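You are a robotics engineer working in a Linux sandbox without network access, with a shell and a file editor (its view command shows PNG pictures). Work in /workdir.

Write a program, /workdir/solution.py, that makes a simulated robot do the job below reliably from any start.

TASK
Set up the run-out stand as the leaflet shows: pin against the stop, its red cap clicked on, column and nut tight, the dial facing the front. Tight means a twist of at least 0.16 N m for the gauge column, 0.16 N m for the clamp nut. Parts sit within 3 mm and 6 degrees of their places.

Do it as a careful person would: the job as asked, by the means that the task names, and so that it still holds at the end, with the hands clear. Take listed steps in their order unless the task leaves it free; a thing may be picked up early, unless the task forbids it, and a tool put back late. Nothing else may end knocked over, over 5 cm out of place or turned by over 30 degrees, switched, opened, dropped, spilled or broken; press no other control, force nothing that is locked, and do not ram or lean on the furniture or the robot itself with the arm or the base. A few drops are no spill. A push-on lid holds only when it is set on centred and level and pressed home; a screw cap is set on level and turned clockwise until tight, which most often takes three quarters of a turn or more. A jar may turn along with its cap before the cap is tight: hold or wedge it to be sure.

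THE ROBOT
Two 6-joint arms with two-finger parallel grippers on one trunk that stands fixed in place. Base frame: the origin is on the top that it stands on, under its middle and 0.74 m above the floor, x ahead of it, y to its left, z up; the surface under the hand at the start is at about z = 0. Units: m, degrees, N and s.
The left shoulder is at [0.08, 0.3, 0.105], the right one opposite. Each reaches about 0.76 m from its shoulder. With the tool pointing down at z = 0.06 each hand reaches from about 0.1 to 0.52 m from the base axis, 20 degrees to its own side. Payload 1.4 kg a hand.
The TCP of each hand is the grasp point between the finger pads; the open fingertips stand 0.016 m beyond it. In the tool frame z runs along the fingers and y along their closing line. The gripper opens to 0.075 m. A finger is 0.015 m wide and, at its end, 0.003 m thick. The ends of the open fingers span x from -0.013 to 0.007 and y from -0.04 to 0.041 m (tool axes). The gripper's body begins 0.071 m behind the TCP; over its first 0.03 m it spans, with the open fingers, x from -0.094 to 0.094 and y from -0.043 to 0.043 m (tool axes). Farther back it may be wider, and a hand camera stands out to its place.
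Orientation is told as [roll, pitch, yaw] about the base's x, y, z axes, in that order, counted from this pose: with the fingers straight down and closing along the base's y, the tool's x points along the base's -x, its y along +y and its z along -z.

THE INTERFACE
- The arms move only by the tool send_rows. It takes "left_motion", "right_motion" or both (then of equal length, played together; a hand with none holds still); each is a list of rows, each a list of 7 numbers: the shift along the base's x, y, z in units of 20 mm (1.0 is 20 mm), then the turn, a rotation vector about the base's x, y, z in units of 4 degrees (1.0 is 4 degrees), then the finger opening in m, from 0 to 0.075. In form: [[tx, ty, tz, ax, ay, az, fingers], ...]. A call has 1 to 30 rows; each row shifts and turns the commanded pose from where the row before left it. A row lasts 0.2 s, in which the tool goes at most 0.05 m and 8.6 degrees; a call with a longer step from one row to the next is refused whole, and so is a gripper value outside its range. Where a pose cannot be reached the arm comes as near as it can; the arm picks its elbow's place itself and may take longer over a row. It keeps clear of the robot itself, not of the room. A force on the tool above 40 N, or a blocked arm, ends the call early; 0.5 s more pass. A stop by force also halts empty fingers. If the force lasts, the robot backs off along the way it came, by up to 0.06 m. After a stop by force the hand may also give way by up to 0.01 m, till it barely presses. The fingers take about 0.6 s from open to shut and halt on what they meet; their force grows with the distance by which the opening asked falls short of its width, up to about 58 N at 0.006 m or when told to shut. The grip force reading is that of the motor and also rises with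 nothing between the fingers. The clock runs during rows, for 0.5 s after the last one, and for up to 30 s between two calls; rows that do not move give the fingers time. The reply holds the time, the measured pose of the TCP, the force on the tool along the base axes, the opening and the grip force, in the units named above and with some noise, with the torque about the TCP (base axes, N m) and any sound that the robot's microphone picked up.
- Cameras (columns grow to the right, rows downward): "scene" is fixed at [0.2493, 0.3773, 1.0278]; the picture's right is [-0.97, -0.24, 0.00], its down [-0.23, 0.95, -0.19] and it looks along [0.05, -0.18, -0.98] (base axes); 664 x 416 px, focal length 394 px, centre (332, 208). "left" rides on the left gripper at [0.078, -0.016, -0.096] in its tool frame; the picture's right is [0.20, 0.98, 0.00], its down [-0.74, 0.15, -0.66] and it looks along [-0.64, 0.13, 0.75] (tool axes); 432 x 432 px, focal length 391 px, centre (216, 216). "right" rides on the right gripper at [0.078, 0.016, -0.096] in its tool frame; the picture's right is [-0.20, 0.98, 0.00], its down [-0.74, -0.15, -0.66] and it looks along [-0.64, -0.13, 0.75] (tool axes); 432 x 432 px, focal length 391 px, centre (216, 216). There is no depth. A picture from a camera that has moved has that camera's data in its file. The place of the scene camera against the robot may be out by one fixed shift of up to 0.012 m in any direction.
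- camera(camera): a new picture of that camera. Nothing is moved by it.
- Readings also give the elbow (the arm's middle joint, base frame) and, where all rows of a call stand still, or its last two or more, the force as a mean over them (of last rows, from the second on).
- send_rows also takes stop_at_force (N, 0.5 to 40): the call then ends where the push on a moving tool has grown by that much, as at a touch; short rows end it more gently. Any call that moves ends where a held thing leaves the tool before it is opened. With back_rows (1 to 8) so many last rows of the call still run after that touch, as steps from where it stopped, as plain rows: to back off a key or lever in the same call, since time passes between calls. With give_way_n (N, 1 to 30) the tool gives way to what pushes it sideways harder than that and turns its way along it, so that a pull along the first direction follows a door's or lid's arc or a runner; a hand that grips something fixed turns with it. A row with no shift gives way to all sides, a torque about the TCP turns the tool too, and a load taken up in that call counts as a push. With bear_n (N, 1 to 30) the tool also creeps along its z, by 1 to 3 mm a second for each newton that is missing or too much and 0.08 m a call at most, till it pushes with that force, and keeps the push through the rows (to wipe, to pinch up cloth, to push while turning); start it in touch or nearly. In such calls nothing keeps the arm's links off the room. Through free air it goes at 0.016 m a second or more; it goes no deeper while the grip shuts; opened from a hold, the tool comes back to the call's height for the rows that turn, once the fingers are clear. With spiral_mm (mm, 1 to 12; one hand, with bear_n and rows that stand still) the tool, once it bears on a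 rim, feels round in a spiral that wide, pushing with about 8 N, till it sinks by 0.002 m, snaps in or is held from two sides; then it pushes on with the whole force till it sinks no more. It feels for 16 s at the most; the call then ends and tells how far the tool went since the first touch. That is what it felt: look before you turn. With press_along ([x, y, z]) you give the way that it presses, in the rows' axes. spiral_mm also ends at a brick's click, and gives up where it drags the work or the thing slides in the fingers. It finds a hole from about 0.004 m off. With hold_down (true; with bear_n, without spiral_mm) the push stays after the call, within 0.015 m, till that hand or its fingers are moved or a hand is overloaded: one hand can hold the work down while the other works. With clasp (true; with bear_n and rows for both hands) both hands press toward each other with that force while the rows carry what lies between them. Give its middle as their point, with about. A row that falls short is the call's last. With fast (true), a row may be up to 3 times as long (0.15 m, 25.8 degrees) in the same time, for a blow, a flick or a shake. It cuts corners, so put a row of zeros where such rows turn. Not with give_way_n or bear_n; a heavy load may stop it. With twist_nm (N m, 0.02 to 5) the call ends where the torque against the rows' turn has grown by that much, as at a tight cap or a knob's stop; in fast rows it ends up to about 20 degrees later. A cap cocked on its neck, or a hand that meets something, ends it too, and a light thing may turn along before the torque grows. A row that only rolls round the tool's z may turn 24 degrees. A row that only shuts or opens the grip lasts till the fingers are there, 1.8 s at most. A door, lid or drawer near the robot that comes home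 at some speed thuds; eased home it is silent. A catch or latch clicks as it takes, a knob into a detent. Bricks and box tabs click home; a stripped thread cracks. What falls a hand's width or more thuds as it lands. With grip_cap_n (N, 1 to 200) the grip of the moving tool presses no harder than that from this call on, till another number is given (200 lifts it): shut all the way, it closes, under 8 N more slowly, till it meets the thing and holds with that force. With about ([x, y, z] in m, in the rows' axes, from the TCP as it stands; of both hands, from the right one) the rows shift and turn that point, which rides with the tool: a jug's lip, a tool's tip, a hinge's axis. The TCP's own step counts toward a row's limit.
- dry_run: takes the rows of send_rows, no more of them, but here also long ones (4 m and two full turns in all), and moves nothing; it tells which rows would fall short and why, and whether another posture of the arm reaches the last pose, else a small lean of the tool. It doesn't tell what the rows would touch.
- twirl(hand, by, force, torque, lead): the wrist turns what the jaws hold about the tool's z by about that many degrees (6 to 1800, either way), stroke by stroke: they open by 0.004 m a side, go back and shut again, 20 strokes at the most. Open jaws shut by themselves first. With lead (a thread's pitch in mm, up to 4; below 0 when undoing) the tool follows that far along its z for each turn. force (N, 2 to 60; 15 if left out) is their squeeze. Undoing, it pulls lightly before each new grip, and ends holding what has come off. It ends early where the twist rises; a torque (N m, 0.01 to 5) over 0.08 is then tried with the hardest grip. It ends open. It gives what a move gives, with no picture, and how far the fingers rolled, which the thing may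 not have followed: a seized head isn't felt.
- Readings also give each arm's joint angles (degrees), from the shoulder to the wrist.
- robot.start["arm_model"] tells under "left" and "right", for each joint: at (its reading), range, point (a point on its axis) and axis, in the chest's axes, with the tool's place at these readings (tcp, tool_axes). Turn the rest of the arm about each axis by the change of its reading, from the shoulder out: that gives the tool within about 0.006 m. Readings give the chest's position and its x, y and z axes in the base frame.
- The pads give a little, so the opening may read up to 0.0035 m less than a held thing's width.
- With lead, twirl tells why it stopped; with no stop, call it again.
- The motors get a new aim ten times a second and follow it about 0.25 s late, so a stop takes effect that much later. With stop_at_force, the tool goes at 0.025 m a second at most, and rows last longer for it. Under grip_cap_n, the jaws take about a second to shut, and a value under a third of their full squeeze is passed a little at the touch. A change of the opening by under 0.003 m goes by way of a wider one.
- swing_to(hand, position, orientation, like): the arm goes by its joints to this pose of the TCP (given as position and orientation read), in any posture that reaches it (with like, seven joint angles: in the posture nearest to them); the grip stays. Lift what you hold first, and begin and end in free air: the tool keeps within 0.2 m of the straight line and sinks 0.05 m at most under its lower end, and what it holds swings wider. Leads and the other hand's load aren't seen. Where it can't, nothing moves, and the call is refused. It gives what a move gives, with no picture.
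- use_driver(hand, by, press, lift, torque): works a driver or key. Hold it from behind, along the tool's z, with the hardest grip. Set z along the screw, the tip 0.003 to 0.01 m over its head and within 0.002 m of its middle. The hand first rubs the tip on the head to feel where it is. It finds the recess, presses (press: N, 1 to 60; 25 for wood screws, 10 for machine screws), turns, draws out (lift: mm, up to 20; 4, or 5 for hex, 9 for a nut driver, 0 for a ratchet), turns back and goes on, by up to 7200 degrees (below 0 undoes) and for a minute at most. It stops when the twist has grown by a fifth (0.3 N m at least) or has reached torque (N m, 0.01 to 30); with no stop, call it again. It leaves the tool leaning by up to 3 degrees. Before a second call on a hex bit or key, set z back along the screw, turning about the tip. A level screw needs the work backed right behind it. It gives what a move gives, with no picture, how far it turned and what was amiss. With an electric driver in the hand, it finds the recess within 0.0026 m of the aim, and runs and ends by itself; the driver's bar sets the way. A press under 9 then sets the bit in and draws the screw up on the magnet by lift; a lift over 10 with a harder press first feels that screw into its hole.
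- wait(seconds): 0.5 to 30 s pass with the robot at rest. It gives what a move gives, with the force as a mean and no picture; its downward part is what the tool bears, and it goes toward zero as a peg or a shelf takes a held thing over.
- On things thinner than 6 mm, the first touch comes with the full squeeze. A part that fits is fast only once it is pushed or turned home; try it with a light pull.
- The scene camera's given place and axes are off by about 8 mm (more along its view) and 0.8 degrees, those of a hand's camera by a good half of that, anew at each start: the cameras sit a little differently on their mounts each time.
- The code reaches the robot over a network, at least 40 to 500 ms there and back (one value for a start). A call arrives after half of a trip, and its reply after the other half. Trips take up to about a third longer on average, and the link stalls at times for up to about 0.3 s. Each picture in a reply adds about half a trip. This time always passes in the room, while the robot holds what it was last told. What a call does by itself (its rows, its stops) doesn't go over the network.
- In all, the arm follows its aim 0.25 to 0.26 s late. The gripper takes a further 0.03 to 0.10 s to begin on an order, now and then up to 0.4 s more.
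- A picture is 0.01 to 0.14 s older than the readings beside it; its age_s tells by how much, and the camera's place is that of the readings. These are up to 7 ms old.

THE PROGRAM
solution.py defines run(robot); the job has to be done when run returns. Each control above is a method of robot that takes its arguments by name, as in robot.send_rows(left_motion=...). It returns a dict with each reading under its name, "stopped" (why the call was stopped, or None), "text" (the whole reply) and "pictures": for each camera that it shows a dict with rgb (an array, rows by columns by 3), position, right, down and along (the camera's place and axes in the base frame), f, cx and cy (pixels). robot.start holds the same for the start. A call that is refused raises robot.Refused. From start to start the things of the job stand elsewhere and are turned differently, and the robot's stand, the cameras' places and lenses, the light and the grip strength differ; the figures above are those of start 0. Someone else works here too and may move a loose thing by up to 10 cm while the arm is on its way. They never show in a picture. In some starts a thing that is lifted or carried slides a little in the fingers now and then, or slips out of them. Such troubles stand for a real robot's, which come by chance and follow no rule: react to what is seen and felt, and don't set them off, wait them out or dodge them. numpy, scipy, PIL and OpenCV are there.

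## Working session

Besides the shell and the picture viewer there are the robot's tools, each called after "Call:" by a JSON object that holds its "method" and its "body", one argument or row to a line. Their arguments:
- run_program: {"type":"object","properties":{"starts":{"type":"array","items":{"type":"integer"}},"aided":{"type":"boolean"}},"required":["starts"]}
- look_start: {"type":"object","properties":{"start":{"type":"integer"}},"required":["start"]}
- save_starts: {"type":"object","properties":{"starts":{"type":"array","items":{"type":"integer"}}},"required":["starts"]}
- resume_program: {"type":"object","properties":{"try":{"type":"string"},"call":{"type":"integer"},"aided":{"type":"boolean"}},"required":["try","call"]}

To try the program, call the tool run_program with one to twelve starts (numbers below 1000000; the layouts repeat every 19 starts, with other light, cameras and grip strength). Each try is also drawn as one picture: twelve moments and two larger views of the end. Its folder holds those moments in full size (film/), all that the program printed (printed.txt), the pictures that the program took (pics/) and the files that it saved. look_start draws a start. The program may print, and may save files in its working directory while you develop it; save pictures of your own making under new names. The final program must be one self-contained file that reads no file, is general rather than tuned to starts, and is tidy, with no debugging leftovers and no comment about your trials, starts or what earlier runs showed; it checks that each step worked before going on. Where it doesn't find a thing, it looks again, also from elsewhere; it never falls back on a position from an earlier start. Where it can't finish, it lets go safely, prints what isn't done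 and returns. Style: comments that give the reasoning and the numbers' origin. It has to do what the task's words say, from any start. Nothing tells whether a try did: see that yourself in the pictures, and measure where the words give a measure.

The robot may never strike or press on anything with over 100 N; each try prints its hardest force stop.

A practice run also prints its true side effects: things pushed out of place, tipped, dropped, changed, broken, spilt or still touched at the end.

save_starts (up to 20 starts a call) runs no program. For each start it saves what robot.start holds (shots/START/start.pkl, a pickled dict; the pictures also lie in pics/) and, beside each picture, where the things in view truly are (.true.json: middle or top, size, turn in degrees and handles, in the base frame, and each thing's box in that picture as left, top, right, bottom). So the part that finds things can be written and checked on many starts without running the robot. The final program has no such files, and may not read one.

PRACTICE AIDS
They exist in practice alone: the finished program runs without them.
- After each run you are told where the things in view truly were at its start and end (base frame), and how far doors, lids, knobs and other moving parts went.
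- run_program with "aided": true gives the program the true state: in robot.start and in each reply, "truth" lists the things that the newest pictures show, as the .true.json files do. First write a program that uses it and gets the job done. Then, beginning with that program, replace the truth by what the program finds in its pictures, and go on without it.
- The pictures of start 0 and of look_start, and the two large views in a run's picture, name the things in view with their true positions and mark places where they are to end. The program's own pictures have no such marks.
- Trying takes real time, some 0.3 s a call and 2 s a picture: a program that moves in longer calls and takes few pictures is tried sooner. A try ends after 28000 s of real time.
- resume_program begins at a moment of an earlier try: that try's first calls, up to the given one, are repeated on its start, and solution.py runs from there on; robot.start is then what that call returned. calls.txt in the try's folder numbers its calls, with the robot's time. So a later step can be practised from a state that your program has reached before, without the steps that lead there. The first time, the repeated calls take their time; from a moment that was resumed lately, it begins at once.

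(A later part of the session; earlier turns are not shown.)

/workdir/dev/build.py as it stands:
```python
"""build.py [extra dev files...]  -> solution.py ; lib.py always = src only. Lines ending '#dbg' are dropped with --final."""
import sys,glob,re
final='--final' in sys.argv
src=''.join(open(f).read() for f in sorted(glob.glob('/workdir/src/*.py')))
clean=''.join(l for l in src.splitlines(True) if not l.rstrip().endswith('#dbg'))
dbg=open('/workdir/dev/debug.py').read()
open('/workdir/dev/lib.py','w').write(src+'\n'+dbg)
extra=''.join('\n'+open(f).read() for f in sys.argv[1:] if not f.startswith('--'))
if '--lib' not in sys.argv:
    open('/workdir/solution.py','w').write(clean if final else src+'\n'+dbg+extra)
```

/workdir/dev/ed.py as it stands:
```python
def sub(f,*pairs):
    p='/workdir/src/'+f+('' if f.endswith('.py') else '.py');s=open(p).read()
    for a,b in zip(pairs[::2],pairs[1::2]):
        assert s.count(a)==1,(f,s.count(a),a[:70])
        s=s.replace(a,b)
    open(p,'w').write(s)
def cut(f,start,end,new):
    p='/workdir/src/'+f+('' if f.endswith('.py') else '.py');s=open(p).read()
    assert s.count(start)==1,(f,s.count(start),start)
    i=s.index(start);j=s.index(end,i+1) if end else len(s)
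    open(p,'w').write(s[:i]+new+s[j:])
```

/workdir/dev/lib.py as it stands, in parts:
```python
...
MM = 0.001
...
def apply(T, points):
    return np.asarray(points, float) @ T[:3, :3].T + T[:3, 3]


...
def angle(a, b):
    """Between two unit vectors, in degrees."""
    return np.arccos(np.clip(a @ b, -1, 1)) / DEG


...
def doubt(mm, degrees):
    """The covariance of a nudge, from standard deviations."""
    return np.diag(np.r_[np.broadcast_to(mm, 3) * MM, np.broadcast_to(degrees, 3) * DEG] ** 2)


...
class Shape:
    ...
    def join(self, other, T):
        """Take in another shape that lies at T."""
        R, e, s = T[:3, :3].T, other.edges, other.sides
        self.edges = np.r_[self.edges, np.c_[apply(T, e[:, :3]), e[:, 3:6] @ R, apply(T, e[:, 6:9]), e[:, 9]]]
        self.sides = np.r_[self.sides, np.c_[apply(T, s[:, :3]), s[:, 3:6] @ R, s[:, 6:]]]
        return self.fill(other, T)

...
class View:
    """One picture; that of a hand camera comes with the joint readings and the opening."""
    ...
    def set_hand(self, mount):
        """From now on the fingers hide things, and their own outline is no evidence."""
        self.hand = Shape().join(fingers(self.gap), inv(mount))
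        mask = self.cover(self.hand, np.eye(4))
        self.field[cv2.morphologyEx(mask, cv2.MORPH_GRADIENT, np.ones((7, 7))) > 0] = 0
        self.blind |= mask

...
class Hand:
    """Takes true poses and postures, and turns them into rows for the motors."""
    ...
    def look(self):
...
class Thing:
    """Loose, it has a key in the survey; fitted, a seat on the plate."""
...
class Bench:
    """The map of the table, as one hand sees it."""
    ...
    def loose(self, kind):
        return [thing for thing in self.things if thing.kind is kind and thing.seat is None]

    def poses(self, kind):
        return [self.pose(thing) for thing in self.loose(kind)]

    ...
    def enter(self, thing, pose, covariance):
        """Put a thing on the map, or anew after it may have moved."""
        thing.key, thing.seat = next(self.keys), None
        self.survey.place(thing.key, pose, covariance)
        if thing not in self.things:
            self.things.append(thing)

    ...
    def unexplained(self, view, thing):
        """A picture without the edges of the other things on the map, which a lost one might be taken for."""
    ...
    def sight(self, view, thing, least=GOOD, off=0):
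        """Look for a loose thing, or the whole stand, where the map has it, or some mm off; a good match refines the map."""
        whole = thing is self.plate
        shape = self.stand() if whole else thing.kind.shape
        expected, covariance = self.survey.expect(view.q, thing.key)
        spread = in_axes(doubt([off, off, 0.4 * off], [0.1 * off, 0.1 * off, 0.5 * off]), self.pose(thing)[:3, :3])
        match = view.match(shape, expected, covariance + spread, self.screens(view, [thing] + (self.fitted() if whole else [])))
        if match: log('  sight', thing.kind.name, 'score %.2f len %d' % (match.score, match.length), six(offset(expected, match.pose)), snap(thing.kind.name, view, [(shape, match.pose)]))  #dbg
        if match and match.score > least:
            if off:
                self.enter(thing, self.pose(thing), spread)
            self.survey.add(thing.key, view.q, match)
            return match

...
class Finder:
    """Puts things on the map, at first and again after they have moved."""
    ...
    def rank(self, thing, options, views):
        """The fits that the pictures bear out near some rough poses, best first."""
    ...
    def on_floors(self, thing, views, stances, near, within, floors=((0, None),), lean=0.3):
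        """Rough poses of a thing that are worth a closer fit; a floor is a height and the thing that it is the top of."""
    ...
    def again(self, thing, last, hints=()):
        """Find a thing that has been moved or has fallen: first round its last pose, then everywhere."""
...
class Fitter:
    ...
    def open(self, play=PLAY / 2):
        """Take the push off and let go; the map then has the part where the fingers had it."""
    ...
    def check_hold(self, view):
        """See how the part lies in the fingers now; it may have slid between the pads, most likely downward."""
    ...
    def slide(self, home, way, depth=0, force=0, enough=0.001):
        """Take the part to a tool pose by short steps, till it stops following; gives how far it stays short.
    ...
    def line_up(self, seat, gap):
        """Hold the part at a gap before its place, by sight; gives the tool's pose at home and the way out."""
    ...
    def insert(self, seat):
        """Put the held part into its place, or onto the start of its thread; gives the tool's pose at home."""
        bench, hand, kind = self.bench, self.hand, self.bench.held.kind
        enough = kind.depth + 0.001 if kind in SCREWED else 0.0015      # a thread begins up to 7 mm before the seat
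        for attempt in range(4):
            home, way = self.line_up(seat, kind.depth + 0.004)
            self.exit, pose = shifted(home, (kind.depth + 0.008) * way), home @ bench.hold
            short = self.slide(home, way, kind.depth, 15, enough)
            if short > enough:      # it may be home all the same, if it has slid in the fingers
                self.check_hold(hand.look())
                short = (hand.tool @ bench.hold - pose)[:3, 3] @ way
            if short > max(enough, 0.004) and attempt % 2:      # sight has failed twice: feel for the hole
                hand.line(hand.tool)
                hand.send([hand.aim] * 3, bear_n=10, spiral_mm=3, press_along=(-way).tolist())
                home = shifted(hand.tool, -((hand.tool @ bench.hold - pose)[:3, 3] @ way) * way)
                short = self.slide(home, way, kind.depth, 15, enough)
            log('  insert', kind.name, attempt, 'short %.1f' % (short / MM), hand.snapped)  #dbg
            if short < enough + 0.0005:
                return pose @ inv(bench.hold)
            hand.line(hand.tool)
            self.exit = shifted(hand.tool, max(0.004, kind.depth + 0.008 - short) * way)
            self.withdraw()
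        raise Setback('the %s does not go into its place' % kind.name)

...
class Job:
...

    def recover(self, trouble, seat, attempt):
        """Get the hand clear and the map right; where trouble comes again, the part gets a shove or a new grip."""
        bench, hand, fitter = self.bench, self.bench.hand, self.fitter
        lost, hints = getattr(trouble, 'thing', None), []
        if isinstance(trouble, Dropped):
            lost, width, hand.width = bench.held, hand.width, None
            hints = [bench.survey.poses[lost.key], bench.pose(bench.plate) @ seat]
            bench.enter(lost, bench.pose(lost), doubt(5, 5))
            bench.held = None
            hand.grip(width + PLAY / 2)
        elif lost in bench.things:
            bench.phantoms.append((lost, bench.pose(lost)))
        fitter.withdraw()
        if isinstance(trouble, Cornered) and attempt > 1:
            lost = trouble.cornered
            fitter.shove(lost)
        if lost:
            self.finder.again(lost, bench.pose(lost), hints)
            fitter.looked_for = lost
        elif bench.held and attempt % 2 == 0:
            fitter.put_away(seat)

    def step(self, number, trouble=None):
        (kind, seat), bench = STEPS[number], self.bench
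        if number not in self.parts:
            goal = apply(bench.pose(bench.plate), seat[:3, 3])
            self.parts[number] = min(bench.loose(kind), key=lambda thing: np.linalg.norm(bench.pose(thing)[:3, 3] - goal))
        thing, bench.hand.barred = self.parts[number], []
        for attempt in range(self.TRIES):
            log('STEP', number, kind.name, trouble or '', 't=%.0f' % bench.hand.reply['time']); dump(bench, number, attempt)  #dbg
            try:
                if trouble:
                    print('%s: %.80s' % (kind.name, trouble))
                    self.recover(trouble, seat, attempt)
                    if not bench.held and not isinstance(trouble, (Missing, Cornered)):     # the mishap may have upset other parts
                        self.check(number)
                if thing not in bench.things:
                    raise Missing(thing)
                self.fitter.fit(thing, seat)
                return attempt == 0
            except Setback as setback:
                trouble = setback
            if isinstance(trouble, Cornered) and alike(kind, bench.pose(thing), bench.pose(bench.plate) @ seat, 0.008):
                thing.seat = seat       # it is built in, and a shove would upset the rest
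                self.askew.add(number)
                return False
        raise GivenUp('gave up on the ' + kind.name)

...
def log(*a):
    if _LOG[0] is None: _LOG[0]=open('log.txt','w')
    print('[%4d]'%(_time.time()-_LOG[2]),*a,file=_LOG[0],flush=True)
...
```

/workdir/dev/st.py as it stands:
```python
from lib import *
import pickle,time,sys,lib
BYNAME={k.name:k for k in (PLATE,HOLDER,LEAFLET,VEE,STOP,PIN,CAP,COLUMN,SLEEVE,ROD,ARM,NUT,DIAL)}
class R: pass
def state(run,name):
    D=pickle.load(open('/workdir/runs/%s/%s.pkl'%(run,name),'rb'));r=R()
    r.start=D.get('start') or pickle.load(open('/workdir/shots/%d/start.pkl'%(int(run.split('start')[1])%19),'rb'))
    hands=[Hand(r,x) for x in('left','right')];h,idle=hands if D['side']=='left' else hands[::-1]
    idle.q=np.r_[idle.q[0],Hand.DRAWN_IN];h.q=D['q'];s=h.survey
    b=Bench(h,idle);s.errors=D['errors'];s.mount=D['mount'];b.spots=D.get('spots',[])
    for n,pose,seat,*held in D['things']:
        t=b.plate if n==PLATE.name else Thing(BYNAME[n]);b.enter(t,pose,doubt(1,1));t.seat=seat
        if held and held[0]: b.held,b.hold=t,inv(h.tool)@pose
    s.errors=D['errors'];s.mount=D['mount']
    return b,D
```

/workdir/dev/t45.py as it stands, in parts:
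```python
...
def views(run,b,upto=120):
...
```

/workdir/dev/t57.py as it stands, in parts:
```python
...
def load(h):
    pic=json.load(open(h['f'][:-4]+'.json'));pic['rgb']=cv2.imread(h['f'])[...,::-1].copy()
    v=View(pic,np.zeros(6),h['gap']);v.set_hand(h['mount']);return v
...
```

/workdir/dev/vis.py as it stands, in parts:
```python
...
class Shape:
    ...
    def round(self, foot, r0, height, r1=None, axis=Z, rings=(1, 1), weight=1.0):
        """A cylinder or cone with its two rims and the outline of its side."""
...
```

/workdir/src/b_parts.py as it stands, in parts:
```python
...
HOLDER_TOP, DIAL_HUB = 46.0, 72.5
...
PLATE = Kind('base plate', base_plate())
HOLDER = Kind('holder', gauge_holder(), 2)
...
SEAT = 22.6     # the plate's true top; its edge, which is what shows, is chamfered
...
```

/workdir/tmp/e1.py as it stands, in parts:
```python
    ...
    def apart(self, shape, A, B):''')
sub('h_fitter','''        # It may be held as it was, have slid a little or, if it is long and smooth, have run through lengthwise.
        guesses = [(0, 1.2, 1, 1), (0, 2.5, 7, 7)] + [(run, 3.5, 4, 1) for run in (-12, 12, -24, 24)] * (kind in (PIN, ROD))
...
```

```bash
cd /workdir/tmp; cat > ../dev/t66.py <<'E'
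# leaning search on saved views: t66.py files
from st import *
import glob
def one(f):
    try: D=pickle.load(open(f,'rb'))
    except Exception: return
    if not BYNAME[D['kind']].grips or len(D['views'])<2: return
    logs=[];lib.log=lambda *a:logs.append(' '.join(map(str,a)));lib.snap=lambda *a:0
    r=R();r.start=D['start'];hands=[Hand(r,x) for x in('left','right')];h,idle=hands if D['side']=='left' else hands[::-1]
    idle.q=np.r_[idle.q[0],Hand.DRAWN_IN];h.q=D['q'];s=h.survey;b=Bench(h,idle)
    for n,pose,seat in D['things']:
        t=b.plate if n==PLATE.name else Thing(BYNAME[n]);b.enter(t,pose,doubt(1,1));t.seat=seat
    s.errors=D['errors'];s.mount=D['mount'];views=[]
    for pic,q,gap in D['views'][:3]:
        v=View(pic,q,gap);v.set_hand(s.mount);views.append(v)
    F=Finder(b,np.array([.3,0,0]));thing=Thing(BYNAME[D['kind']]);kind=thing.kind;near=D['last'][:3,3]*[1,1,0]
    floors=[(0,None)]+[(MM*top,o) for k,top in((PLATE,SEAT),(HOLDER,HOLDER_TOP)) for o in b.loose(k)]
    t0=time.time();vs=[b.unexplained(v,thing) for v in views]
    fits=F.rank(thing,F.on_floors(thing,vs,kind.leans,near,0.09,floors,7),vs)
    out=[]
    for x in fits[:3]:
        m=apply(x.pose,kind.middle);d=min(np.linalg.norm(m-t[0]) for t in D['true']) if D['true'] else np.nan
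        out.append('%.2f d%.0f t%.0f'%(x.belief,d/MM,angle(x.pose[:3,2],Z)))
    print(f[14:],D['kind'],len(kind.leans),'true',[(round(np.linalg.norm((t[0]-near)[:2])/MM),t[2]) for t in D['true'] or []],out,'%.0fs'%(time.time()-t0),flush=True)
if __name__=='__main__':
    import multiprocessing as mp
    with mp.Pool(2) as p: p.map(one,sorted(sum([glob.glob('/workdir/runs/'+a) for a in sys.argv[1:]],[])),1)
E
export OMP_NUM_THREADS=1 OPENBLAS_NUM_THREADS=1; timeout 560 python ../dev/t66.py '031_start37/lost_143.pkl' '031_start32/lost*' '031_start37/lost_159.pkl' '02[12]_start14/lost*'
```

```text
021_start14/lost_037.pkl height sleeve 3 true [(297, 0)] [] 0s
021_start14/lost_069.pkl vee block 34 true [(86, 0), (22, 0)] ['0.68 d8 t9', '0.66 d14 t4', '0.63 d16 t4'] 155s
021_start14/lost_156.pkl height sleeve 3 true [(38, 90)] ['0.72 d11 t89', '0.62 d19 t67', '0.61 d17 t70'] 5s
021_start14/lost_174.pkl guide rod 3 true [(46, 90)] ['0.76 d9 t83', '0.75 d14 t75', '0.72 d16 t80'] 9s
021_start14/lost_186.pkl gauge arm 36 true [(35, 0)] ['0.77 d12 t1', '0.68 d12 t6', '0.43 d14 t70'] 52s
021_start14/lost_048.pkl vee block 34 true [(112, 90), (173, 0)] ['0.66 d9 t89', '0.48 d11 t94', '0.44 d20 t127'] 263s
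021_start14/lost_206.pkl dial gauge 71 true [(195, 90)] [] 83s
031_start37/lost_143.pkl end stop 9 true [(15, 43)] ['0.77 d13 t41', '0.76 d11 t42', '0.75 d8 t44'] 16s
031_start37/lost_159.pkl end stop 9 true [(15, 43)] ['0.78 d12 t42', '0.77 d11 t43', '0.64 d7 t60'] 24s
031_start32/lost_062.pkl vee block 34 true [(103, 0), (25, 16)] ['0.71 d7 t16', '0.56 d9 t160', '0.50 d19 t106'] 241s
```

```bash
cd /workdir; python - <<'E'
import glob,re,collections,numpy as np
first=collections.defaultdict(list);side=collections.defaultdict(list)
for f in sorted(glob.glob('runs/029_*/log.txt')+glob.glob('runs/03*/log.txt')):
    k=-1
    for l in open(f):
        if ' insert ' in l: k=0
        if 'STEP' in l or 'doubtful' in l: k=-1
        m=re.search(r'seat ([a-z ]+) score (\S+) len (\d+) off (\S+)',l)
        if m and k>=0:
            (first if k==0 else side)[m[1]].append((float(m[2]),int(m[3]),float(m[4]),f[5:16]));k+=1
for name,D in(('first',first),('later',side)):
  for k,v in D.items():
    a=np.array([x[:3] for x in v]);print(name,k,len(v),'score',np.percentile(a[:,0],[0,10,50]).round(2),'len',np.percentile(a[:,1],[0,10,50]),'off',np.percentile(a[:,2],[50,90,100]).round(1))
print(sorted(first['end stop'])[:8]);print(side['end stop'])
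E
```

```text
first vee block 62 score [0.63 0.76 0.83] len [157.  163.1 187. ] off [0.5 0.9 1.4]
first end stop 31 score [0.69 0.81 0.87] len [58. 76. 97.] off [0.9 1.2 3.4]
first test pin 30 score [0.53 0.62 0.74] len [50.  54.9 83.5] off [2.  4.8 5.9]
first red cap 30 score [0.8  0.81 0.84] len [59.  60.  66.5] off [1.  1.3 2. ]
first gauge column 30 score [0.67 0.71 0.76] len [166.  169.8 194. ] off [0.6 0.7 0.8]
first height sleeve 30 score [0.82 0.86 0.88] len [75.  77.9 84.5] off [0.8 1.2 1.3]
first guide rod 30 score [0.42 0.73 0.84] len [77. 89. 91.] off [ 0.4  2.6 10.3]
first gauge arm 46 score [0.68 0.72 0.79] len [ 51.  62. 195.] off [3.6 4.4 5.8]
first clamp nut 28 score [0.69 0.77 0.83] len [96.  96.7 98. ] off [0.9 1.3 3.6]
first dial gauge 10 score [0.8  0.83 0.84] len [153.  173.7 187.5] off [1.1 2.9 3.6]
later red cap 32 score [0.77 0.8  0.84] len [60. 83. 93.] off [0.4 1.1 1.7]
later gauge arm 93 score [0.68 0.71 0.8 ] len [48. 55. 68.] off [2.5 3.8 4.3]
later vee block 81 score [0.64 0.74 0.82] len [ 53. 121. 152.] off [0.5 0.8 0.9]
later end stop 37 score [0.27 0.78 0.89] len [23.  24.2 55. ] off [0.9 1.7 5.4]
later test pin 68 score [0.66 0.72 0.82] len [43.  62.1 93. ] off [1.  3.2 5.9]
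later dial gauge 69 score [0.68 0.79 0.84] len [138. 158. 183.] off [1.4 2.4 4.7]
later guide rod 3 score [0.49 0.53 0.69] len [86. 86. 86.] off [0.9 1.1 1.2]
later clamp nut 1 score [0.84 0.84 0.84] len [101. 101. 101.] off [1. 1. 1.]
[(0.69, 58, 3.4, '031_start37'), (0.79, 99, 1.2, '031_start19'), (0.8, 100, 0.4, '029_start10'), (0.81, 90, 1.1, '029_start8/'), (0.82, 98, 0.7, '031_start30'), (0.82, 99, 0.8, '029_start7/'), (0.82, 99, 0.8, '031_start26'), (0.82, 99, 1.0, '029_start11')]
[(0.76, 54, 1.5, '029_start1/'), (0.93, 23, 0.3, '029_start11'), (0.94, 23, 0.3, '029_start11'), (0.92, 25, 0.7, '029_start12'), (0.95, 39, 0.6, '029_start17'), (0.83, 70, 1.2, '029_start7/'), (0.88, 94, 0.9, '029_start8/'), (0.93, 43, 1.0, '029_start9/'), (0.9, 46, 0.8, '029_start9/'), (0.75, 47, 0.9, '030_start1/'), (0.95, 28, 0.4, '030_start11'), (0.94, 26, 0.3, '030_start11'), (0.92, 55, 0.7, '030_start15'), (0.9, 83, 1.1, '030_start18'), (0.89, 82, 0.7, '030_start18'), (0.84, 72, 1.8, '030_start5/'), (0.82, 68, 0.7, '030_start5/'), (0.82, 70, 0.9, '030_start5/'), (0.82, 63, 0.9, '030_start7/'), (0.83, 58, 0.6, '030_start7/'), (0.86, 93, 0.9, '030_start8/'), (0.94, 23, 1.6, '031_start19'), (0.94, 28, 0.9, '031_start19'), (0.79, 67, 1.6, '031_start20'), (0.82, 65, 2.2, '031_start20'), (0.89, 27, 1.2, '031_start23'), (0.93, 30, 0.4, '031_start23'), (0.91, 53, 0.7, '031_start25'), (0.79, 55, 0.6, '031_start26'), (0.8, 62, 0.8, '031_start26'), (0.92, 28, 0.9, '031_start30'), (0.94, 23, 0.3, '031_start30'), (0.95, 31, 0.3, '031_start32'), (0.82, 55, 1.1, '031_start35'), (0.27, 105, 5.4, '031_start37'), (0.55, 72, 4.8, '031_start37'), (0.82, 67, 0.7, '031_start5/')]
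```

```bash
cd /workdir; python - <<'E'
import sys; sys.path.insert(0,'dev')
from ed import *
sub('h_fitter','''            if match:
                soften =''','''            if match and heading:
                soften =''',
'''        for attempt in range(4):
            home, way = self.line_up(seat, kind.depth + 0.004)''','''
        def seen_short():       # a part that is pushed hard may slide in the fingers, so their pose does not tell
            self.check_hold(hand.look())
            return (hand.tool @ bench.hold - pose)[:3, 3] @ way

        for attempt in range(4):
            home, way = self.line_up(seat, kind.depth + 0.004)''',
'''            if short > enough:      # it may be home all the same, if it has slid in the fingers
                self.check_hold(hand.look())
                short = (hand.tool @ bench.hold - pose)[:3, 3] @ way
''','''            if short > enough:
                short = seen_short()
''','''                short = self.slide(home, way, kind.depth, 15, enough)
            log('  insert\'''','''                self.slide(home, way, kind.depth, 15, enough)
                short = seen_short()
            log('  insert\'''')
sub('i_job','''    def recover(self, trouble, seat, attempt):''','''    def recover(self, trouble, thing, seat, attempt):''',
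'''        lost, hints = getattr(trouble, 'thing', None), []
        if isinstance(trouble, Dropped):
            lost, width, hand.width = bench.held, hand.width, None
            hints = [bench.survey.poses[lost.key], bench.pose(bench.plate) @ seat]
''','''        lost, hints = getattr(trouble, 'thing', None), []
        if isinstance(trouble, Dropped):
            lost, width, hand.width = bench.held, hand.width, None
            hints = [bench.survey.poses[lost.key]]
''','''            self.finder.again(lost, bench.pose(lost), hints)
''','''            self.finder.again(lost, bench.pose(lost), hints + [bench.pose(bench.plate) @ seat] * (lost is thing))
''','self.recover(trouble, seat, attempt)','self.recover(trouble, thing, seat, attempt)')
E
grep -n "class Setback" -B3 -A28 src/*.py | cut -d- -f3- | head -50; python dev/build.py
```

```text
DOWN = np.diag([-1.0, 1.0, -1.0])       # the tool's axes at orientation [0, 0, 0]


src/a_geometry.py:20:class Setback(Exception):
    """A step did not go as planned; the text says what was seen or felt."""


class Missing(Setback):
    """A thing is not where the map has it."""

    def __init__(self, thing):
        super().__init__('the %s is not where it was' % thing.kind.name)
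        self.thing = thing


class Cornered(Setback):
    """The fingers cannot get round a thing where it lies."""

    def __init__(self, thing):
        super().__init__('no grip on the %s is within reach' % thing.kind.name)
        self.cornered = thing


class Dropped(Setback):
    """The fingers have lost what they held."""


class GivenUp(Exception):
    """A step has failed too often."""


# ---------------------------------------------------------------- poses
```

Call:
{"method": "run_program", "body": {
  "starts": [22,37,33,34,24,27,28,29,31,36,38,39],
  "aided": true
}}

```text
start 22: the program ran to its end; ended at 1218 s after 847 calls; force stops 0; side effects: none; picture: runs/032_start22/film.png
truly, at the start (base frame, m): stand base middle [0.289, 0.195, 0.016], turned -125.0 degrees; vee block middle [0.429, 0.274, 0.02], turned -160.0 degrees; vee block middle [0.425, 0.417, 0.02], turned -39.0 degrees; end stop middle [0.43, 0.537, 0.031], turned -159.0 degrees; stepped test pin middle [0.467, 0.15, 0.083], turned -124.0 degrees; guide rod middle [0.497, 0.195, 0.065], turned -124.0 degrees; height sleeve middle [0.339, -0.036, 0.025], turned -122.0 degrees; gauge arm middle [0.074, 0.136, 0.008], turned 105.0 degrees; dial gauge middle [0.536, 0.253, 0.061], turned -112.0 degrees; turning cap middle [0.217, -0.037, 0.009], turned -152.0 degrees; gauge column middle [0.381, 0.006, 0.045], turned -119.0 degrees; clamp nut middle [0.222, 0.041, 0.01], turned -145.0 degrees; marker pen middle [0.262, -0.346, 0.009], turned -165.0 degrees; gauge holder middle [0.502, 0.201, 0.023], turned -124.0 degrees; leaflet middle [0.562, -0.004, 0.133], turned -133.0 degrees
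truly, at the end (base frame, m): stand base middle [0.289, 0.195, 0.016], turned -125.0 degrees; vee block middle [0.287, 0.251, 0.043], turned -125.0 degrees; vee block middle [0.235, 0.178, 0.043], turned 55.0 degrees; end stop middle [0.31, 0.284, 0.042], turned 145.0 degrees; stepped test pin middle [0.262, 0.216, 0.059], turned 145.0 degrees; guide rod middle [0.295, 0.19, 0.058], turned -149.0 degrees; height sleeve middle [0.324, 0.169, 0.065], turned -101.0 degrees; gauge arm middle [0.294, 0.191, 0.097], turned -125.0 degrees; dial gauge middle [0.261, 0.215, 0.12], turned -124.0 degrees; turning cap middle [0.221, 0.158, 0.059], turned 145.0 degrees; gauge column middle [0.325, 0.169, 0.068], turned -49.0 degrees; clamp nut middle [0.325, 0.169, 0.116], turned -147.0 degrees; marker pen middle [0.262, -0.346, 0.009], turned -165.0 degrees; gauge holder middle [0.502, 0.201, 0.023], turned -124.0 degrees; worn wheel middle [-0.12, -0.474, 0.007], turned -135.0 degrees
The stand is set up.

start 37: the program ran to its end; ended at 1126 s after 699 calls; force stops 0; side effects: none; picture: runs/032_start37/film.png
truly, at the start (base frame, m): stand base middle [0.341, 0.173, 0.016], turned -156.0 degrees; vee block middle [0.249, 0.325, 0.02], turned -117.0 degrees; vee block middle [0.312, 0.459, 0.02], turned -78.0 degrees; end stop middle [0.574, 0.47, 0.031], turned -152.0 degrees; stepped test pin middle [0.551, 0.248, 0.083], turned -143.0 degrees; guide rod middle [0.594, 0.28, 0.065], turned -143.0 degrees; height sleeve middle [0.084, 0.026, 0.025], turned -171.0 degrees; gauge arm middle [0.113, 0.188, 0.008], turned 152.0 degrees; dial gauge middle [0.65, 0.322, 0.061], turned -131.0 degrees; turning cap middle [0.135, -0.011,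 0.009], turned -127.0 degrees; gauge column middle [0.223, 0.003, 0.045], turned -122.0 degrees; clamp nut middle [0.131, 0.111, 0.01], turned -151.0 degrees; marker pen middle [0.262, -0.346, 0.009], turned -165.0 degrees; gauge holder middle [0.6, 0.285, 0.023], turned -143.0 degrees; leaflet middle [0.571, 0.0, 0.133], turned -136.0 degrees
truly, at the end (base frame, m): stand base middle [0.341, 0.173, 0.016], turned -156.0 degrees; vee block middle [0.369, 0.222, 0.043], turned -156.0 degrees; vee block middle [0.286, 0.186, 0.043], turned -156.0 degrees; end stop middle [0.406, 0.238, 0.042], turned -156.0 degrees; stepped test pin middle [0.33, 0.205, 0.059], turned 114.0 degrees; guide rod middle [0.345, 0.166, 0.058], turned 159.0 degrees; height sleeve middle [0.359, 0.133, 0.065], turned -41.0 degrees; gauge arm middle [0.029, 0.222, 0.008], turned 160.0 degrees; dial gauge middle [0.65, 0.322, 0.061], turned -131.0 degrees; turning cap middle [0.265, 0.176, 0.059], turned -66.0 degrees; gauge column middle [0.359, 0.133, 0.068], turned -33.0 degrees; clamp nut middle [0.131, 0.111, 0.01], turned -151.0 degrees; marker pen middle [0.262, -0.346, 0.009], turned -165.0 degrees; worn wheel middle [-0.12, -0.474, 0.007], turned -135.0 degrees
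gauge arm: no grip on the gauge arm is within reach
gauge arm: no grip on the gauge arm is within reach
gauge arm: no grip on the gauge arm is within reach
gauge arm: the arm cannot get at the gauge arm
gauge arm: no grip on the gauge arm is within reach
gauge arm: the arm cannot get at the gauge arm
gauge arm: no grip on the gauge arm is within reach
gauge arm: the arm cannot get at the gauge arm
gauge arm: no grip on the gauge arm is within reach
gave up on the gauge arm
Not in place: gauge arm, clamp nut, dial gauge

start 33: the program ran to its end; ended at 1613 s after 1005 calls; force stops 0; side effects: none; picture: runs/032_start33/film.png
truly, at the start (base frame, m): stand base middle [0.358, -0.204, 0.016], turned -34.0 degrees; vee block middle [0.26, -0.072, 0.02], turned -40.0 degrees; vee block middle [0.168, -0.08, 0.02], turned 75.0 degrees; end stop middle [0.03, -0.104, 0.031], turned -36.0 degrees; stepped test pin middle [0.228, 0.005, 0.083], turned -51.0 degrees; guide rod middle [0.194, 0.047, 0.065], turned -51.0 degrees; height sleeve middle [0.579, -0.399, 0.025], turned -70.0 degrees; gauge arm middle [0.352, -0.438, 0.008], turned -138.0 degrees; dial gauge middle [0.15, 0.102, 0.061], turned -39.0 degrees; turning cap middle [0.411, -0.392, 0.009], turned -64.0 degrees; gauge column middle [0.537, -0.259, 0.045], turned -60.0 degrees; clamp nut middle [0.467, -0.351, 0.01], turned -52.0 degrees; gauge holder middle [0.189, 0.053, 0.023], turned -51.0 degrees; leaflet middle [0.632, -0.048, 0.133], turned -59.0 degrees
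truly, at the end (base frame, m): stand base middle [0.358, -0.204, 0.016], turned -34.0 degrees; vee block middle [0.302, -0.207, 0.043], turned -34.0 degrees; vee block middle [0.377, -0.257, 0.043], turned -34.0 degrees; end stop middle [0.268, -0.184, 0.042], turned -124.0 degrees; stepped test pin middle [0.337, -0.23, 0.059], turned -124.0 degrees; gauge arm middle [0.362, -0.199, 0.097], turned -34.0 degrees; dial gauge middle [0.34, -0.233, 0.12], turned -34.0 degrees; turning cap middle [0.396, -0.27, 0.059], turned -124.0 degrees; clamp nut middle [0.383, -0.167, 0.116], turned -73.0 degrees; gauge holder middle [0.189, 0.053, 0.023], turned -51.0 degrees
vee block: the vee block is not where it was
vee block: the part has slipped out of the fingers
The stand is set up.

start 34: the program ran to its end; ended at 2017 s after 1343 calls; force stops 0; side effects: none; picture: runs/032_start34/film.png
truly, at the start (base frame, m): stand base middle [0.365, -0.149, 0.016], turned -48.0 degrees; vee block middle [0.213, -0.229, 0.02], turned -9.0 degrees; vee block middle [0.163, -0.124, 0.02], turned 76.0 degrees; end stop middle [0.049, -0.094, 0.031], turned -35.0 degrees; stepped test pin middle [0.232, 0.002, 0.083], turned -45.0 degrees; guide rod middle [0.194, 0.04, 0.065], turned -45.0 degrees; height sleeve middle [0.63, -0.307, 0.025], turned -66.0 degrees; gauge arm middle [0.438, -0.457, 0.008], turned -172.0 degrees; dial gauge middle [0.144, 0.09, 0.061], turned -33.0 degrees; turning cap middle [0.411, -0.339, 0.009], turned -65.0 degrees; clamp nut middle [0.466, -0.309, 0.01], turned -33.0 degrees; gauge holder middle [0.188, 0.046, 0.023], turned -45.0 degrees; leaflet middle [0.547, -0.034, 0.133], turned -45.0 degrees
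truly, at the end (base frame, m): stand base middle [0.365, -0.149, 0.016], turned -48.0 degrees; vee block middle [0.31, -0.138, 0.043], turned -48.0 degrees; vee block middle [0.37, -0.205, 0.043], turned -48.0 degrees; end stop middle [0.283, -0.108, 0.042], turned -138.0 degrees; stepped test pin middle [0.338, -0.17, 0.059], turned -138.0 degrees; gauge arm middle [0.37, -0.144, 0.097], turned -48.0 degrees; dial gauge middle [0.34, -0.171, 0.12], turned -48.0 degrees; turning cap middle [0.387, -0.222, 0.059], turned -138.0 degrees; clamp nut middle [0.398, -0.119, 0.116], turned -74.0 degrees; gauge holder middle [0.188, 0.046, 0.023], turned -45.0 degrees; insulating tape middle [0.057, 0.594, 0.01], turned -45.0 degrees; leaflet middle [0.547, -0.034, 0.133], turned -45.0 degrees
end stop: the end stop does not sit right
test pin: the test pin is not where it was
gauge column: the gauge column is not where it was
clamp nut: the clamp nut is not where it was
dial gauge: the dial gauge does not sit right
The stand is set up.

start 24: the program ran to its end; ended at 1287 s after 916 calls; force stops 0; side effects: none; picture: runs/032_start24/film.png
truly, at the start (base frame, m): stand base middle [0.29, 0.202, 0.016], turned -147.0 degrees; vee block middle [0.287, 0.384, 0.02], turned -120.0 degrees; vee block middle [0.462, 0.384, 0.02], turned -15.0 degrees; end stop middle [0.528, 0.363, 0.031], turned -129.0 degrees; stepped test pin middle [0.522, 0.225, 0.083], turned -144.0 degrees; guide rod middle [0.566, 0.257, 0.065], turned -144.0 degrees; height sleeve middle [0.312, -0.07, 0.025], turned -104.0 degrees; gauge arm middle [0.09, 0.109, 0.008], turned 121.0 degrees; dial gauge middle [0.622, 0.298, 0.061], turned -132.0 degrees;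 turning cap middle [0.171, -0.033, 0.009], turned -168.0 degrees; gauge column middle [0.287, -0.019, 0.045], turned -143.0 degrees; clamp nut middle [0.191, 0.064, 0.01], turned -167.0 degrees; marker pen middle [0.262, -0.346, 0.009], turned -165.0 degrees; gauge holder middle [0.572, 0.262, 0.023], turned -144.0 degrees; leaflet middle [0.58, 0.002, 0.133], turned -137.0 degrees
truly, at the end (base frame, m): stand base middle [0.29, 0.202, 0.016], turned -147.0 degrees; vee block middle [0.309, 0.255, 0.043], turned -147.0 degrees; vee block middle [0.234, 0.206, 0.043], turned 33.0 degrees; end stop middle [0.343, 0.277, 0.042], turned -147.0 degrees; stepped test pin middle [0.274, 0.232, 0.059], turned -57.0 degrees; guide rod middle [0.294, 0.195, 0.058], turned -173.0 degrees; height sleeve middle [0.314, 0.164, 0.065], turned -73.0 degrees; gauge arm middle [0.294, 0.196, 0.097], turned -147.0 degrees; dial gauge middle [0.271, 0.23, 0.12], turned -146.0 degrees; turning cap middle [0.214, 0.193, 0.059], turned 123.0 degrees; gauge column middle [0.314, 0.165, 0.068], turned -153.0 degrees; clamp nut middle [0.314, 0.165, 0.116], turned 108.0 degrees; marker pen middle [0.262, -0.346, 0.009], turned -165.0 degrees; worn wheel middle [-0.12, -0.474, 0.007], turned -135.0 degrees
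dial gauge: the dial gauge does not sit right
The stand is set up.

start 27: the program ran to its end; ended at 1205 s after 835 calls; force stops 0; side effects: none; picture: runs/032_start27/film.png
truly, at the start (base frame, m): stand base middle [0.286, 0.224, 0.016], turned -164.0 degrees; vee block middle [0.346, 0.391, 0.02], turned -127.0 degrees; vee block middle [0.412, 0.459, 0.02], turned -57.0 degrees; end stop middle [0.51, 0.487, 0.031], turned -158.0 degrees; stepped test pin middle [0.483, 0.314, 0.083], turned -164.0 degrees; guide rod middle [0.535, 0.33, 0.065], turned -164.0 degrees; height sleeve middle [0.141, -0.058, 0.025], turned -101.0 degrees; gauge arm middle [0.075, 0.106, 0.008], turned 146.0 degrees; dial gauge middle [0.602, 0.349, 0.061], turned -152.0 degrees; turning cap middle [0.225, 0.009, 0.009], turned -154.0 degrees; gauge column middle [0.336, 0.059, 0.045], turned -111.0 degrees; clamp nut middle [0.178, 0.071, 0.01], turned -134.0 degrees; marker pen middle [0.262, -0.346, 0.009], turned -165.0 degrees; leaflet middle [0.55, 0.029, 0.133], turned -124.0 degrees
truly, at the end (base frame, m): stand base middle [0.286, 0.224, 0.016], turned -164.0 degrees; vee block middle [0.32, 0.269, 0.043], turned -164.0 degrees; vee block middle [0.234, 0.244, 0.043], turned 16.0 degrees; end stop middle [0.359, 0.28, 0.042], turned -164.0 degrees; stepped test pin middle [0.279, 0.257, 0.059], turned 106.0 degrees; guide rod middle [0.288, 0.216, 0.058], turned 122.0 degrees; height sleeve middle [0.298, 0.181, 0.065], turned -49.0 degrees; gauge arm middle [0.288, 0.218, 0.097], turned -164.0 degrees; dial gauge middle [0.277, 0.256, 0.12], turned -162.0 degrees; turning cap middle [0.211, 0.238, 0.059], turned 106.0 degrees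; gauge column middle [0.298, 0.181, 0.068], turned 13.0 degrees; clamp nut middle [0.298, 0.181, 0.116], turned -142.0 degrees; marker pen middle [0.262, -0.346, 0.009], turned -165.0 degrees; gauge holder middle [0.542, 0.332, 0.023], turned -164.0 degrees; leaflet middle [0.55, 0.029, 0.133], turned -124.0 degrees
The stand is set up.

start 28: the program ran to its end; ended at 1642 s after 946 calls; force stops 0; side effects: none; picture: runs/032_start28/film.png
truly, at the start (base frame, m): stand base middle [0.3, 0.216, 0.016], turned -126.0 degrees; vee block middle [0.23, 0.381, 0.02], turned -141.0 degrees; vee block middle [0.388, 0.418, 0.02], turned -69.0 degrees; end stop middle [0.426, 0.537, 0.031], turned -125.0 degrees; stepped test pin middle [0.492, 0.25, 0.083], turned -132.0 degrees; guide rod middle [0.528, 0.29, 0.065], turned -132.0 degrees; height sleeve middle [0.193, -0.042, 0.025], turned -126.0 degrees; gauge arm middle [0.084, 0.164, 0.008], turned 143.0 degrees; dial gauge middle [0.575, 0.342, 0.061], turned -120.0 degrees; turning cap middle [0.166, 0.017, 0.009], turned -125.0 degrees; gauge column middle [0.243, 0.037, 0.045], turned -155.0 degrees; clamp nut middle [0.149, 0.091, 0.01], turned -144.0 degrees; marker pen middle [0.262, -0.346, 0.009], turned -165.0 degrees; leaflet middle [0.497, 0.012, 0.133], turned -127.0 degrees
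truly, at the end (base frame, m): stand base middle [0.3, 0.216, 0.016], turned -126.0 degrees; vee block middle [0.3, 0.272, 0.043], turned -126.0 degrees; vee block middle [0.246, 0.2, 0.043], turned -126.0 degrees; end stop middle [0.323, 0.304, 0.042], turned -126.0 degrees; stepped test pin middle [0.274, 0.238, 0.059], turned 144.0 degrees; guide rod middle [0.307, 0.211, 0.058], turned -179.0 degrees; height sleeve middle [0.336, 0.19, 0.065], turned -88.0 degrees; gauge arm middle [0.306, 0.212, 0.097], turned -127.0 degrees; dial gauge middle [0.273, 0.236, 0.12], turned -126.0 degrees; turning cap middle [0.232, 0.18, 0.059], turned 144.0 degrees; gauge column middle [0.336, 0.19, 0.068], turned -69.0 degrees; clamp nut middle [0.336, 0.19, 0.116], turned 169.0 degrees; marker pen middle [0.262, -0.346, 0.009], turned -165.0 degrees; leaflet middle [0.497, 0.012, 0.133], turned -127.0 degrees; gauge holder middle [0.533, 0.296, 0.023], turned -132.0 degrees
dial gauge: the dial gauge does not sit right
The stand is set up.

start 29: the program ran to its end; ended at 1610 s after 1037 calls; force stops 0; side effects: none; picture: runs/032_start29/film.png
truly, at the start (base frame, m): stand base middle [0.393, -0.176, 0.016], turned -67.0 degrees; vee block middle [0.112, -0.169, 0.02], turned 55.0 degrees; end stop middle [0.145, 0.042, 0.031], turned -72.0 degrees; stepped test pin middle [0.298, -0.022, 0.083], turned -59.0 degrees; guide rod middle [0.27, 0.025, 0.065], turned -59.0 degrees; height sleeve middle [0.648, -0.25, 0.025], turned -26.0 degrees; gauge arm middle [0.371, -0.408, 0.008], turned -168.0 degrees; dial gauge middle [0.234, 0.085, 0.061], turned -47.0 degrees; turning cap middle [0.512, -0.423, 0.009], turned -17.0 degrees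; gauge column middle [0.556, -0.277, 0.045], turned -29.0 degrees; clamp nut middle [0.454, -0.365, 0.01], turned -67.0 degrees; gauge holder middle [0.266, 0.032, 0.023], turned -59.0 degrees; leaflet middle [0.584, 0.016, 0.133], turned -42.0 degrees
truly, at the end (base frame, m): stand base middle [0.393, -0.176, 0.016], turned -67.0 degrees; vee block middle [0.344, -0.148, 0.043], turned 113.0 degrees; vee block middle [0.379, -0.231, 0.043], turned -67.0 degrees; end stop middle [0.328, -0.111, 0.042], turned -157.0 degrees; stepped test pin middle [0.36, -0.187, 0.059], turned -157.0 degrees; gauge arm middle [0.399, -0.174, 0.097], turned -67.0 degrees; dial gauge middle [0.361, -0.189, 0.12], turned -68.0 degrees; turning cap middle [0.389, -0.253, 0.059], turned -157.0 degrees; gauge column middle [0.433, -0.159, 0.068], turned -153.0 degrees; clamp nut middle [0.433, -0.159, 0.116], turned -131.0 degrees; gauge holder middle [0.266, 0.031, 0.023], turned -59.0 degrees
gauge column: the gauge column is not where it was
The stand is set up.

start 31: the program ran to its end; ended at 1294 s after 873 calls; force stops 0; side effects: none; picture: runs/032_start31/film.png
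truly, at the start (base frame, m): stand base middle [0.293, 0.118, 0.016], turned -130.0 degrees; vee block middle [0.398, 0.305, 0.02], turned -116.0 degrees; vee block middle [0.327, 0.379, 0.02], turned -32.0 degrees; end stop middle [0.391, 0.446, 0.031], turned -140.0 degrees; stepped test pin middle [0.525, 0.191, 0.083], turned -99.0 degrees; guide rod middle [0.533, 0.245, 0.065], turned -99.0 degrees; height sleeve middle [0.154, 0.024, 0.025], turned -132.0 degrees; gauge arm middle [0.108, 0.181, 0.008], turned 170.0 degrees; dial gauge middle [0.544, 0.314, 0.061], turned -87.0 degrees; turning cap middle [0.101, 0.006, 0.009], turned -125.0 degrees; gauge column middle [0.331, -0.04, 0.045], turned -134.0 degrees; clamp nut middle [0.231, -0.06, 0.01], turned -162.0 degrees; gauge holder middle [0.535, 0.253, 0.023], turned -99.0 degrees; marker pen middle [0.262, -0.417, 0.009], turned -165.0 degrees; leaflet middle [0.575, 0.001, 0.133], turned -132.0 degrees
truly, at the end (base frame, m): stand base middle [0.293, 0.118, 0.016], turned -130.0 degrees; vee block middle [0.296, 0.174, 0.043], turned -130.0 degrees; vee block middle [0.238, 0.105, 0.043], turned -130.0 degrees; end stop middle [0.322, 0.205, 0.042], turned 140.0 degrees; stepped test pin middle [0.269, 0.142, 0.059], turned 140.0 degrees; guide rod middle [0.299, 0.112, 0.058], turned -138.0 degrees; height sleeve middle [0.326, 0.089, 0.065], turned -98.0 degrees; gauge arm middle [0.297, 0.114, 0.097], turned -130.0 degrees; dial gauge middle [0.266, 0.14, 0.12], turned -130.0 degrees; turning cap middle [0.222, 0.087, 0.059], turned -40.0 degrees; gauge column middle [0.326, 0.089, 0.068], turned -172.0 degrees; clamp nut middle [0.326, 0.089, 0.116], turned -155.0 degrees; marker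 pen middle [0.262, -0.417, 0.009], turned -165.0 degrees; gauge holder middle [0.535, 0.253, 0.023], turned -99.0 degrees
gauge arm: the arm cannot bring the gauge arm to its place
gauge arm: the arm cannot bring the gauge arm to its place
The stand is set up.

start 36: the program ran to its end; ended at 1404 s after 1077 calls; force stops 0; side effects: none; picture: runs/032_start36/film.png
truly, at the start (base frame, m): stand base middle [0.366, 0.15, 0.016], turned -131.0 degrees; vee block middle [0.455, 0.262, 0.02], turned -121.0 degrees; vee block middle [0.397, 0.388, 0.02], turned -76.0 degrees; end stop middle [0.56, 0.317, 0.031], turned -117.0 degrees; stepped test pin middle [0.564, 0.19, 0.083], turned -123.0 degrees; guide rod middle [0.594, 0.236, 0.065], turned -123.0 degrees; height sleeve middle [0.103, -0.017, 0.025], turned -125.0 degrees; dial gauge middle [0.631, 0.294, 0.061], turned -111.0 degrees; turning cap middle [0.236, -0.061, 0.009], turned -99.0 degrees; gauge column middle [0.414, -0.009, 0.045], turned -127.0 degrees; clamp nut middle [0.309, -0.045, 0.01], turned -172.0 degrees; marker pen middle [0.297, -0.382, 0.009], turned -165.0 degrees; gauge holder middle [0.598, 0.242, 0.023], turned -123.0 degrees; leaflet middle [0.577, -0.038, 0.133], turned -134.0 degrees
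truly, at the end (base frame, m): stand base middle [0.366, 0.15, 0.016], turned -131.0 degrees; vee block middle [0.371, 0.207, 0.043], turned -131.0 degrees; vee block middle [0.311, 0.139, 0.043], turned -131.0 degrees; end stop middle [0.397, 0.237, 0.042], turned -41.0 degrees; stepped test pin middle [0.343, 0.175, 0.059], turned 139.0 degrees; guide rod middle [0.372, 0.145, 0.058], turned -159.0 degrees; height sleeve middle [0.4, 0.121, 0.065], turned -48.0 degrees; gauge arm middle [0.371, 0.146, 0.097], turned -131.0 degrees; dial gauge middle [0.341, 0.173, 0.12], turned -131.0 degrees; turning cap middle [0.296, 0.121, 0.059], turned 139.0 degrees; gauge column middle [0.399, 0.121, 0.068], turned -47.0 degrees; clamp nut middle [0.399, 0.121, 0.116], turned 177.0 degrees; marker pen middle [0.297, -0.382, 0.009], turned -165.0 degrees
vee block: the vee block is not where it was
red cap: the cap does not go over the pin
red cap: the cap does not go over the pin
The stand is set up.

start 38: the program ran to its end; ended at 1766 s after 1021 calls; force stops 0; side effects: none; picture: runs/032_start38/film.png
truly, at the start (base frame, m): stand base middle [0.325, 0.173, 0.016], turned -108.0 degrees; vee block middle [0.261, 0.344, 0.02], turned -147.0 degrees; vee block middle [0.321, 0.44, 0.02], turned -16.0 degrees; end stop middle [0.414, 0.373, 0.031], turned -122.0 degrees; stepped test pin middle [0.549, 0.313, 0.083], turned -104.0 degrees; guide rod middle [0.562, 0.365, 0.065], turned -104.0 degrees; height sleeve middle [0.261, -0.055, 0.025], turned -171.0 degrees; gauge arm middle [0.106, 0.077, 0.008], turned 132.0 degrees; dial gauge middle [0.578, 0.433, 0.061], turned -92.0 degrees; turning cap middle [0.144, 0.002, 0.009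], turned -136.0 degrees; gauge column middle [0.226, 0.0, 0.045], turned -128.0 degrees; clamp nut middle [0.182, 0.055, 0.01], turned -149.0 degrees; gauge holder middle [0.564, 0.373, 0.023], turned -104.0 degrees; marker pen middle [0.262, -0.346, 0.009], turned -165.0 degrees; leaflet middle [0.605, 0.026, 0.133], turned -135.0 degrees
truly, at the end (base frame, m): stand base middle [0.325, 0.173, 0.016], turned -108.0 degrees; vee block middle [0.307, 0.226, 0.043], turned 72.0 degrees; vee block middle [0.279, 0.141, 0.043], turned -108.0 degrees; end stop middle [0.319, 0.264, 0.042], turned -108.0 degrees; stepped test pin middle [0.293, 0.185, 0.059], turned 162.0 degrees; gauge arm middle [0.331, 0.171, 0.097], turned -108.0 degrees; dial gauge middle [0.293, 0.184, 0.12], turned -108.0 degrees; turning cap middle [0.271, 0.117, 0.059], turned 162.0 degrees; gauge column middle [0.367, 0.159, 0.068], turned 20.0 degrees; clamp nut middle [0.367, 0.159, 0.116], turned 151.0 degrees; marker pen middle [0.262, -0.346, 0.009], turned -165.0 degrees; worn wheel middle [-0.12, -0.474, 0.007], turned -135.0 degrees
dial gauge: the dial gauge does not sit right
The stand is set up.

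start 39: the program ran to its end; ended at 1198 s after 845 calls; force stops 0; side effects: none; picture: runs/032_start39/film.png
truly, at the start (base frame, m): stand base middle [0.304, 0.226, 0.016], turned -132.0 degrees; vee block middle [0.438, 0.302, 0.02], turned -143.0 degrees; vee block middle [0.29, 0.451, 0.02], turned -84.0 degrees; end stop middle [0.417, 0.392, 0.031], turned -128.0 degrees; stepped test pin middle [0.523, 0.309, 0.083], turned -135.0 degrees; guide rod middle [0.561, 0.347, 0.065], turned -135.0 degrees; height sleeve middle [0.241, -0.025, 0.025], turned -153.0 degrees; gauge arm middle [0.031, 0.122, 0.008], turned 100.0 degrees; dial gauge middle [0.611, 0.396, 0.061], turned -123.0 degrees; turning cap middle [0.116, 0.044, 0.009], turned -108.0 degrees; gauge column middle [0.311, 0.04, 0.045], turned -113.0 degrees; clamp nut middle [0.164, 0.109, 0.01], turned -122.0 degrees; marker pen middle [0.262, -0.346, 0.009], turned -165.0 degrees; leaflet middle [0.509, -0.039, 0.133], turned -130.0 degrees
truly, at the end (base frame, m): stand base middle [0.304, 0.226, 0.016], turned -132.0 degrees; vee block middle [0.309, 0.282, 0.043], turned -132.0 degrees; vee block middle [0.249, 0.215, 0.043], turned -132.0 degrees; end stop middle [0.336, 0.311, 0.042], turned -132.0 degrees; stepped test pin middle [0.28, 0.25, 0.059], turned -42.0 degrees; guide rod middle [0.31, 0.22, 0.058], turned -179.0 degrees; height sleeve middle [0.337, 0.196, 0.065], turned -121.0 degrees; gauge arm middle [0.309, 0.222, 0.097], turned -133.0 degrees; dial gauge middle [0.278, 0.249, 0.12], turned -133.0 degrees; turning cap middle [0.232, 0.197, 0.059], turned 138.0 degrees; gauge column middle [0.337, 0.196, 0.068], turned -49.0 degrees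; clamp nut middle [0.337, 0.196, 0.116], turned -100.0 degrees; marker pen middle [0.262, -0.346, 0.009], turned -165.0 degrees; leaflet middle [0.509, -0.039, 0.133], turned -130.0 degrees
The stand is set up.
```

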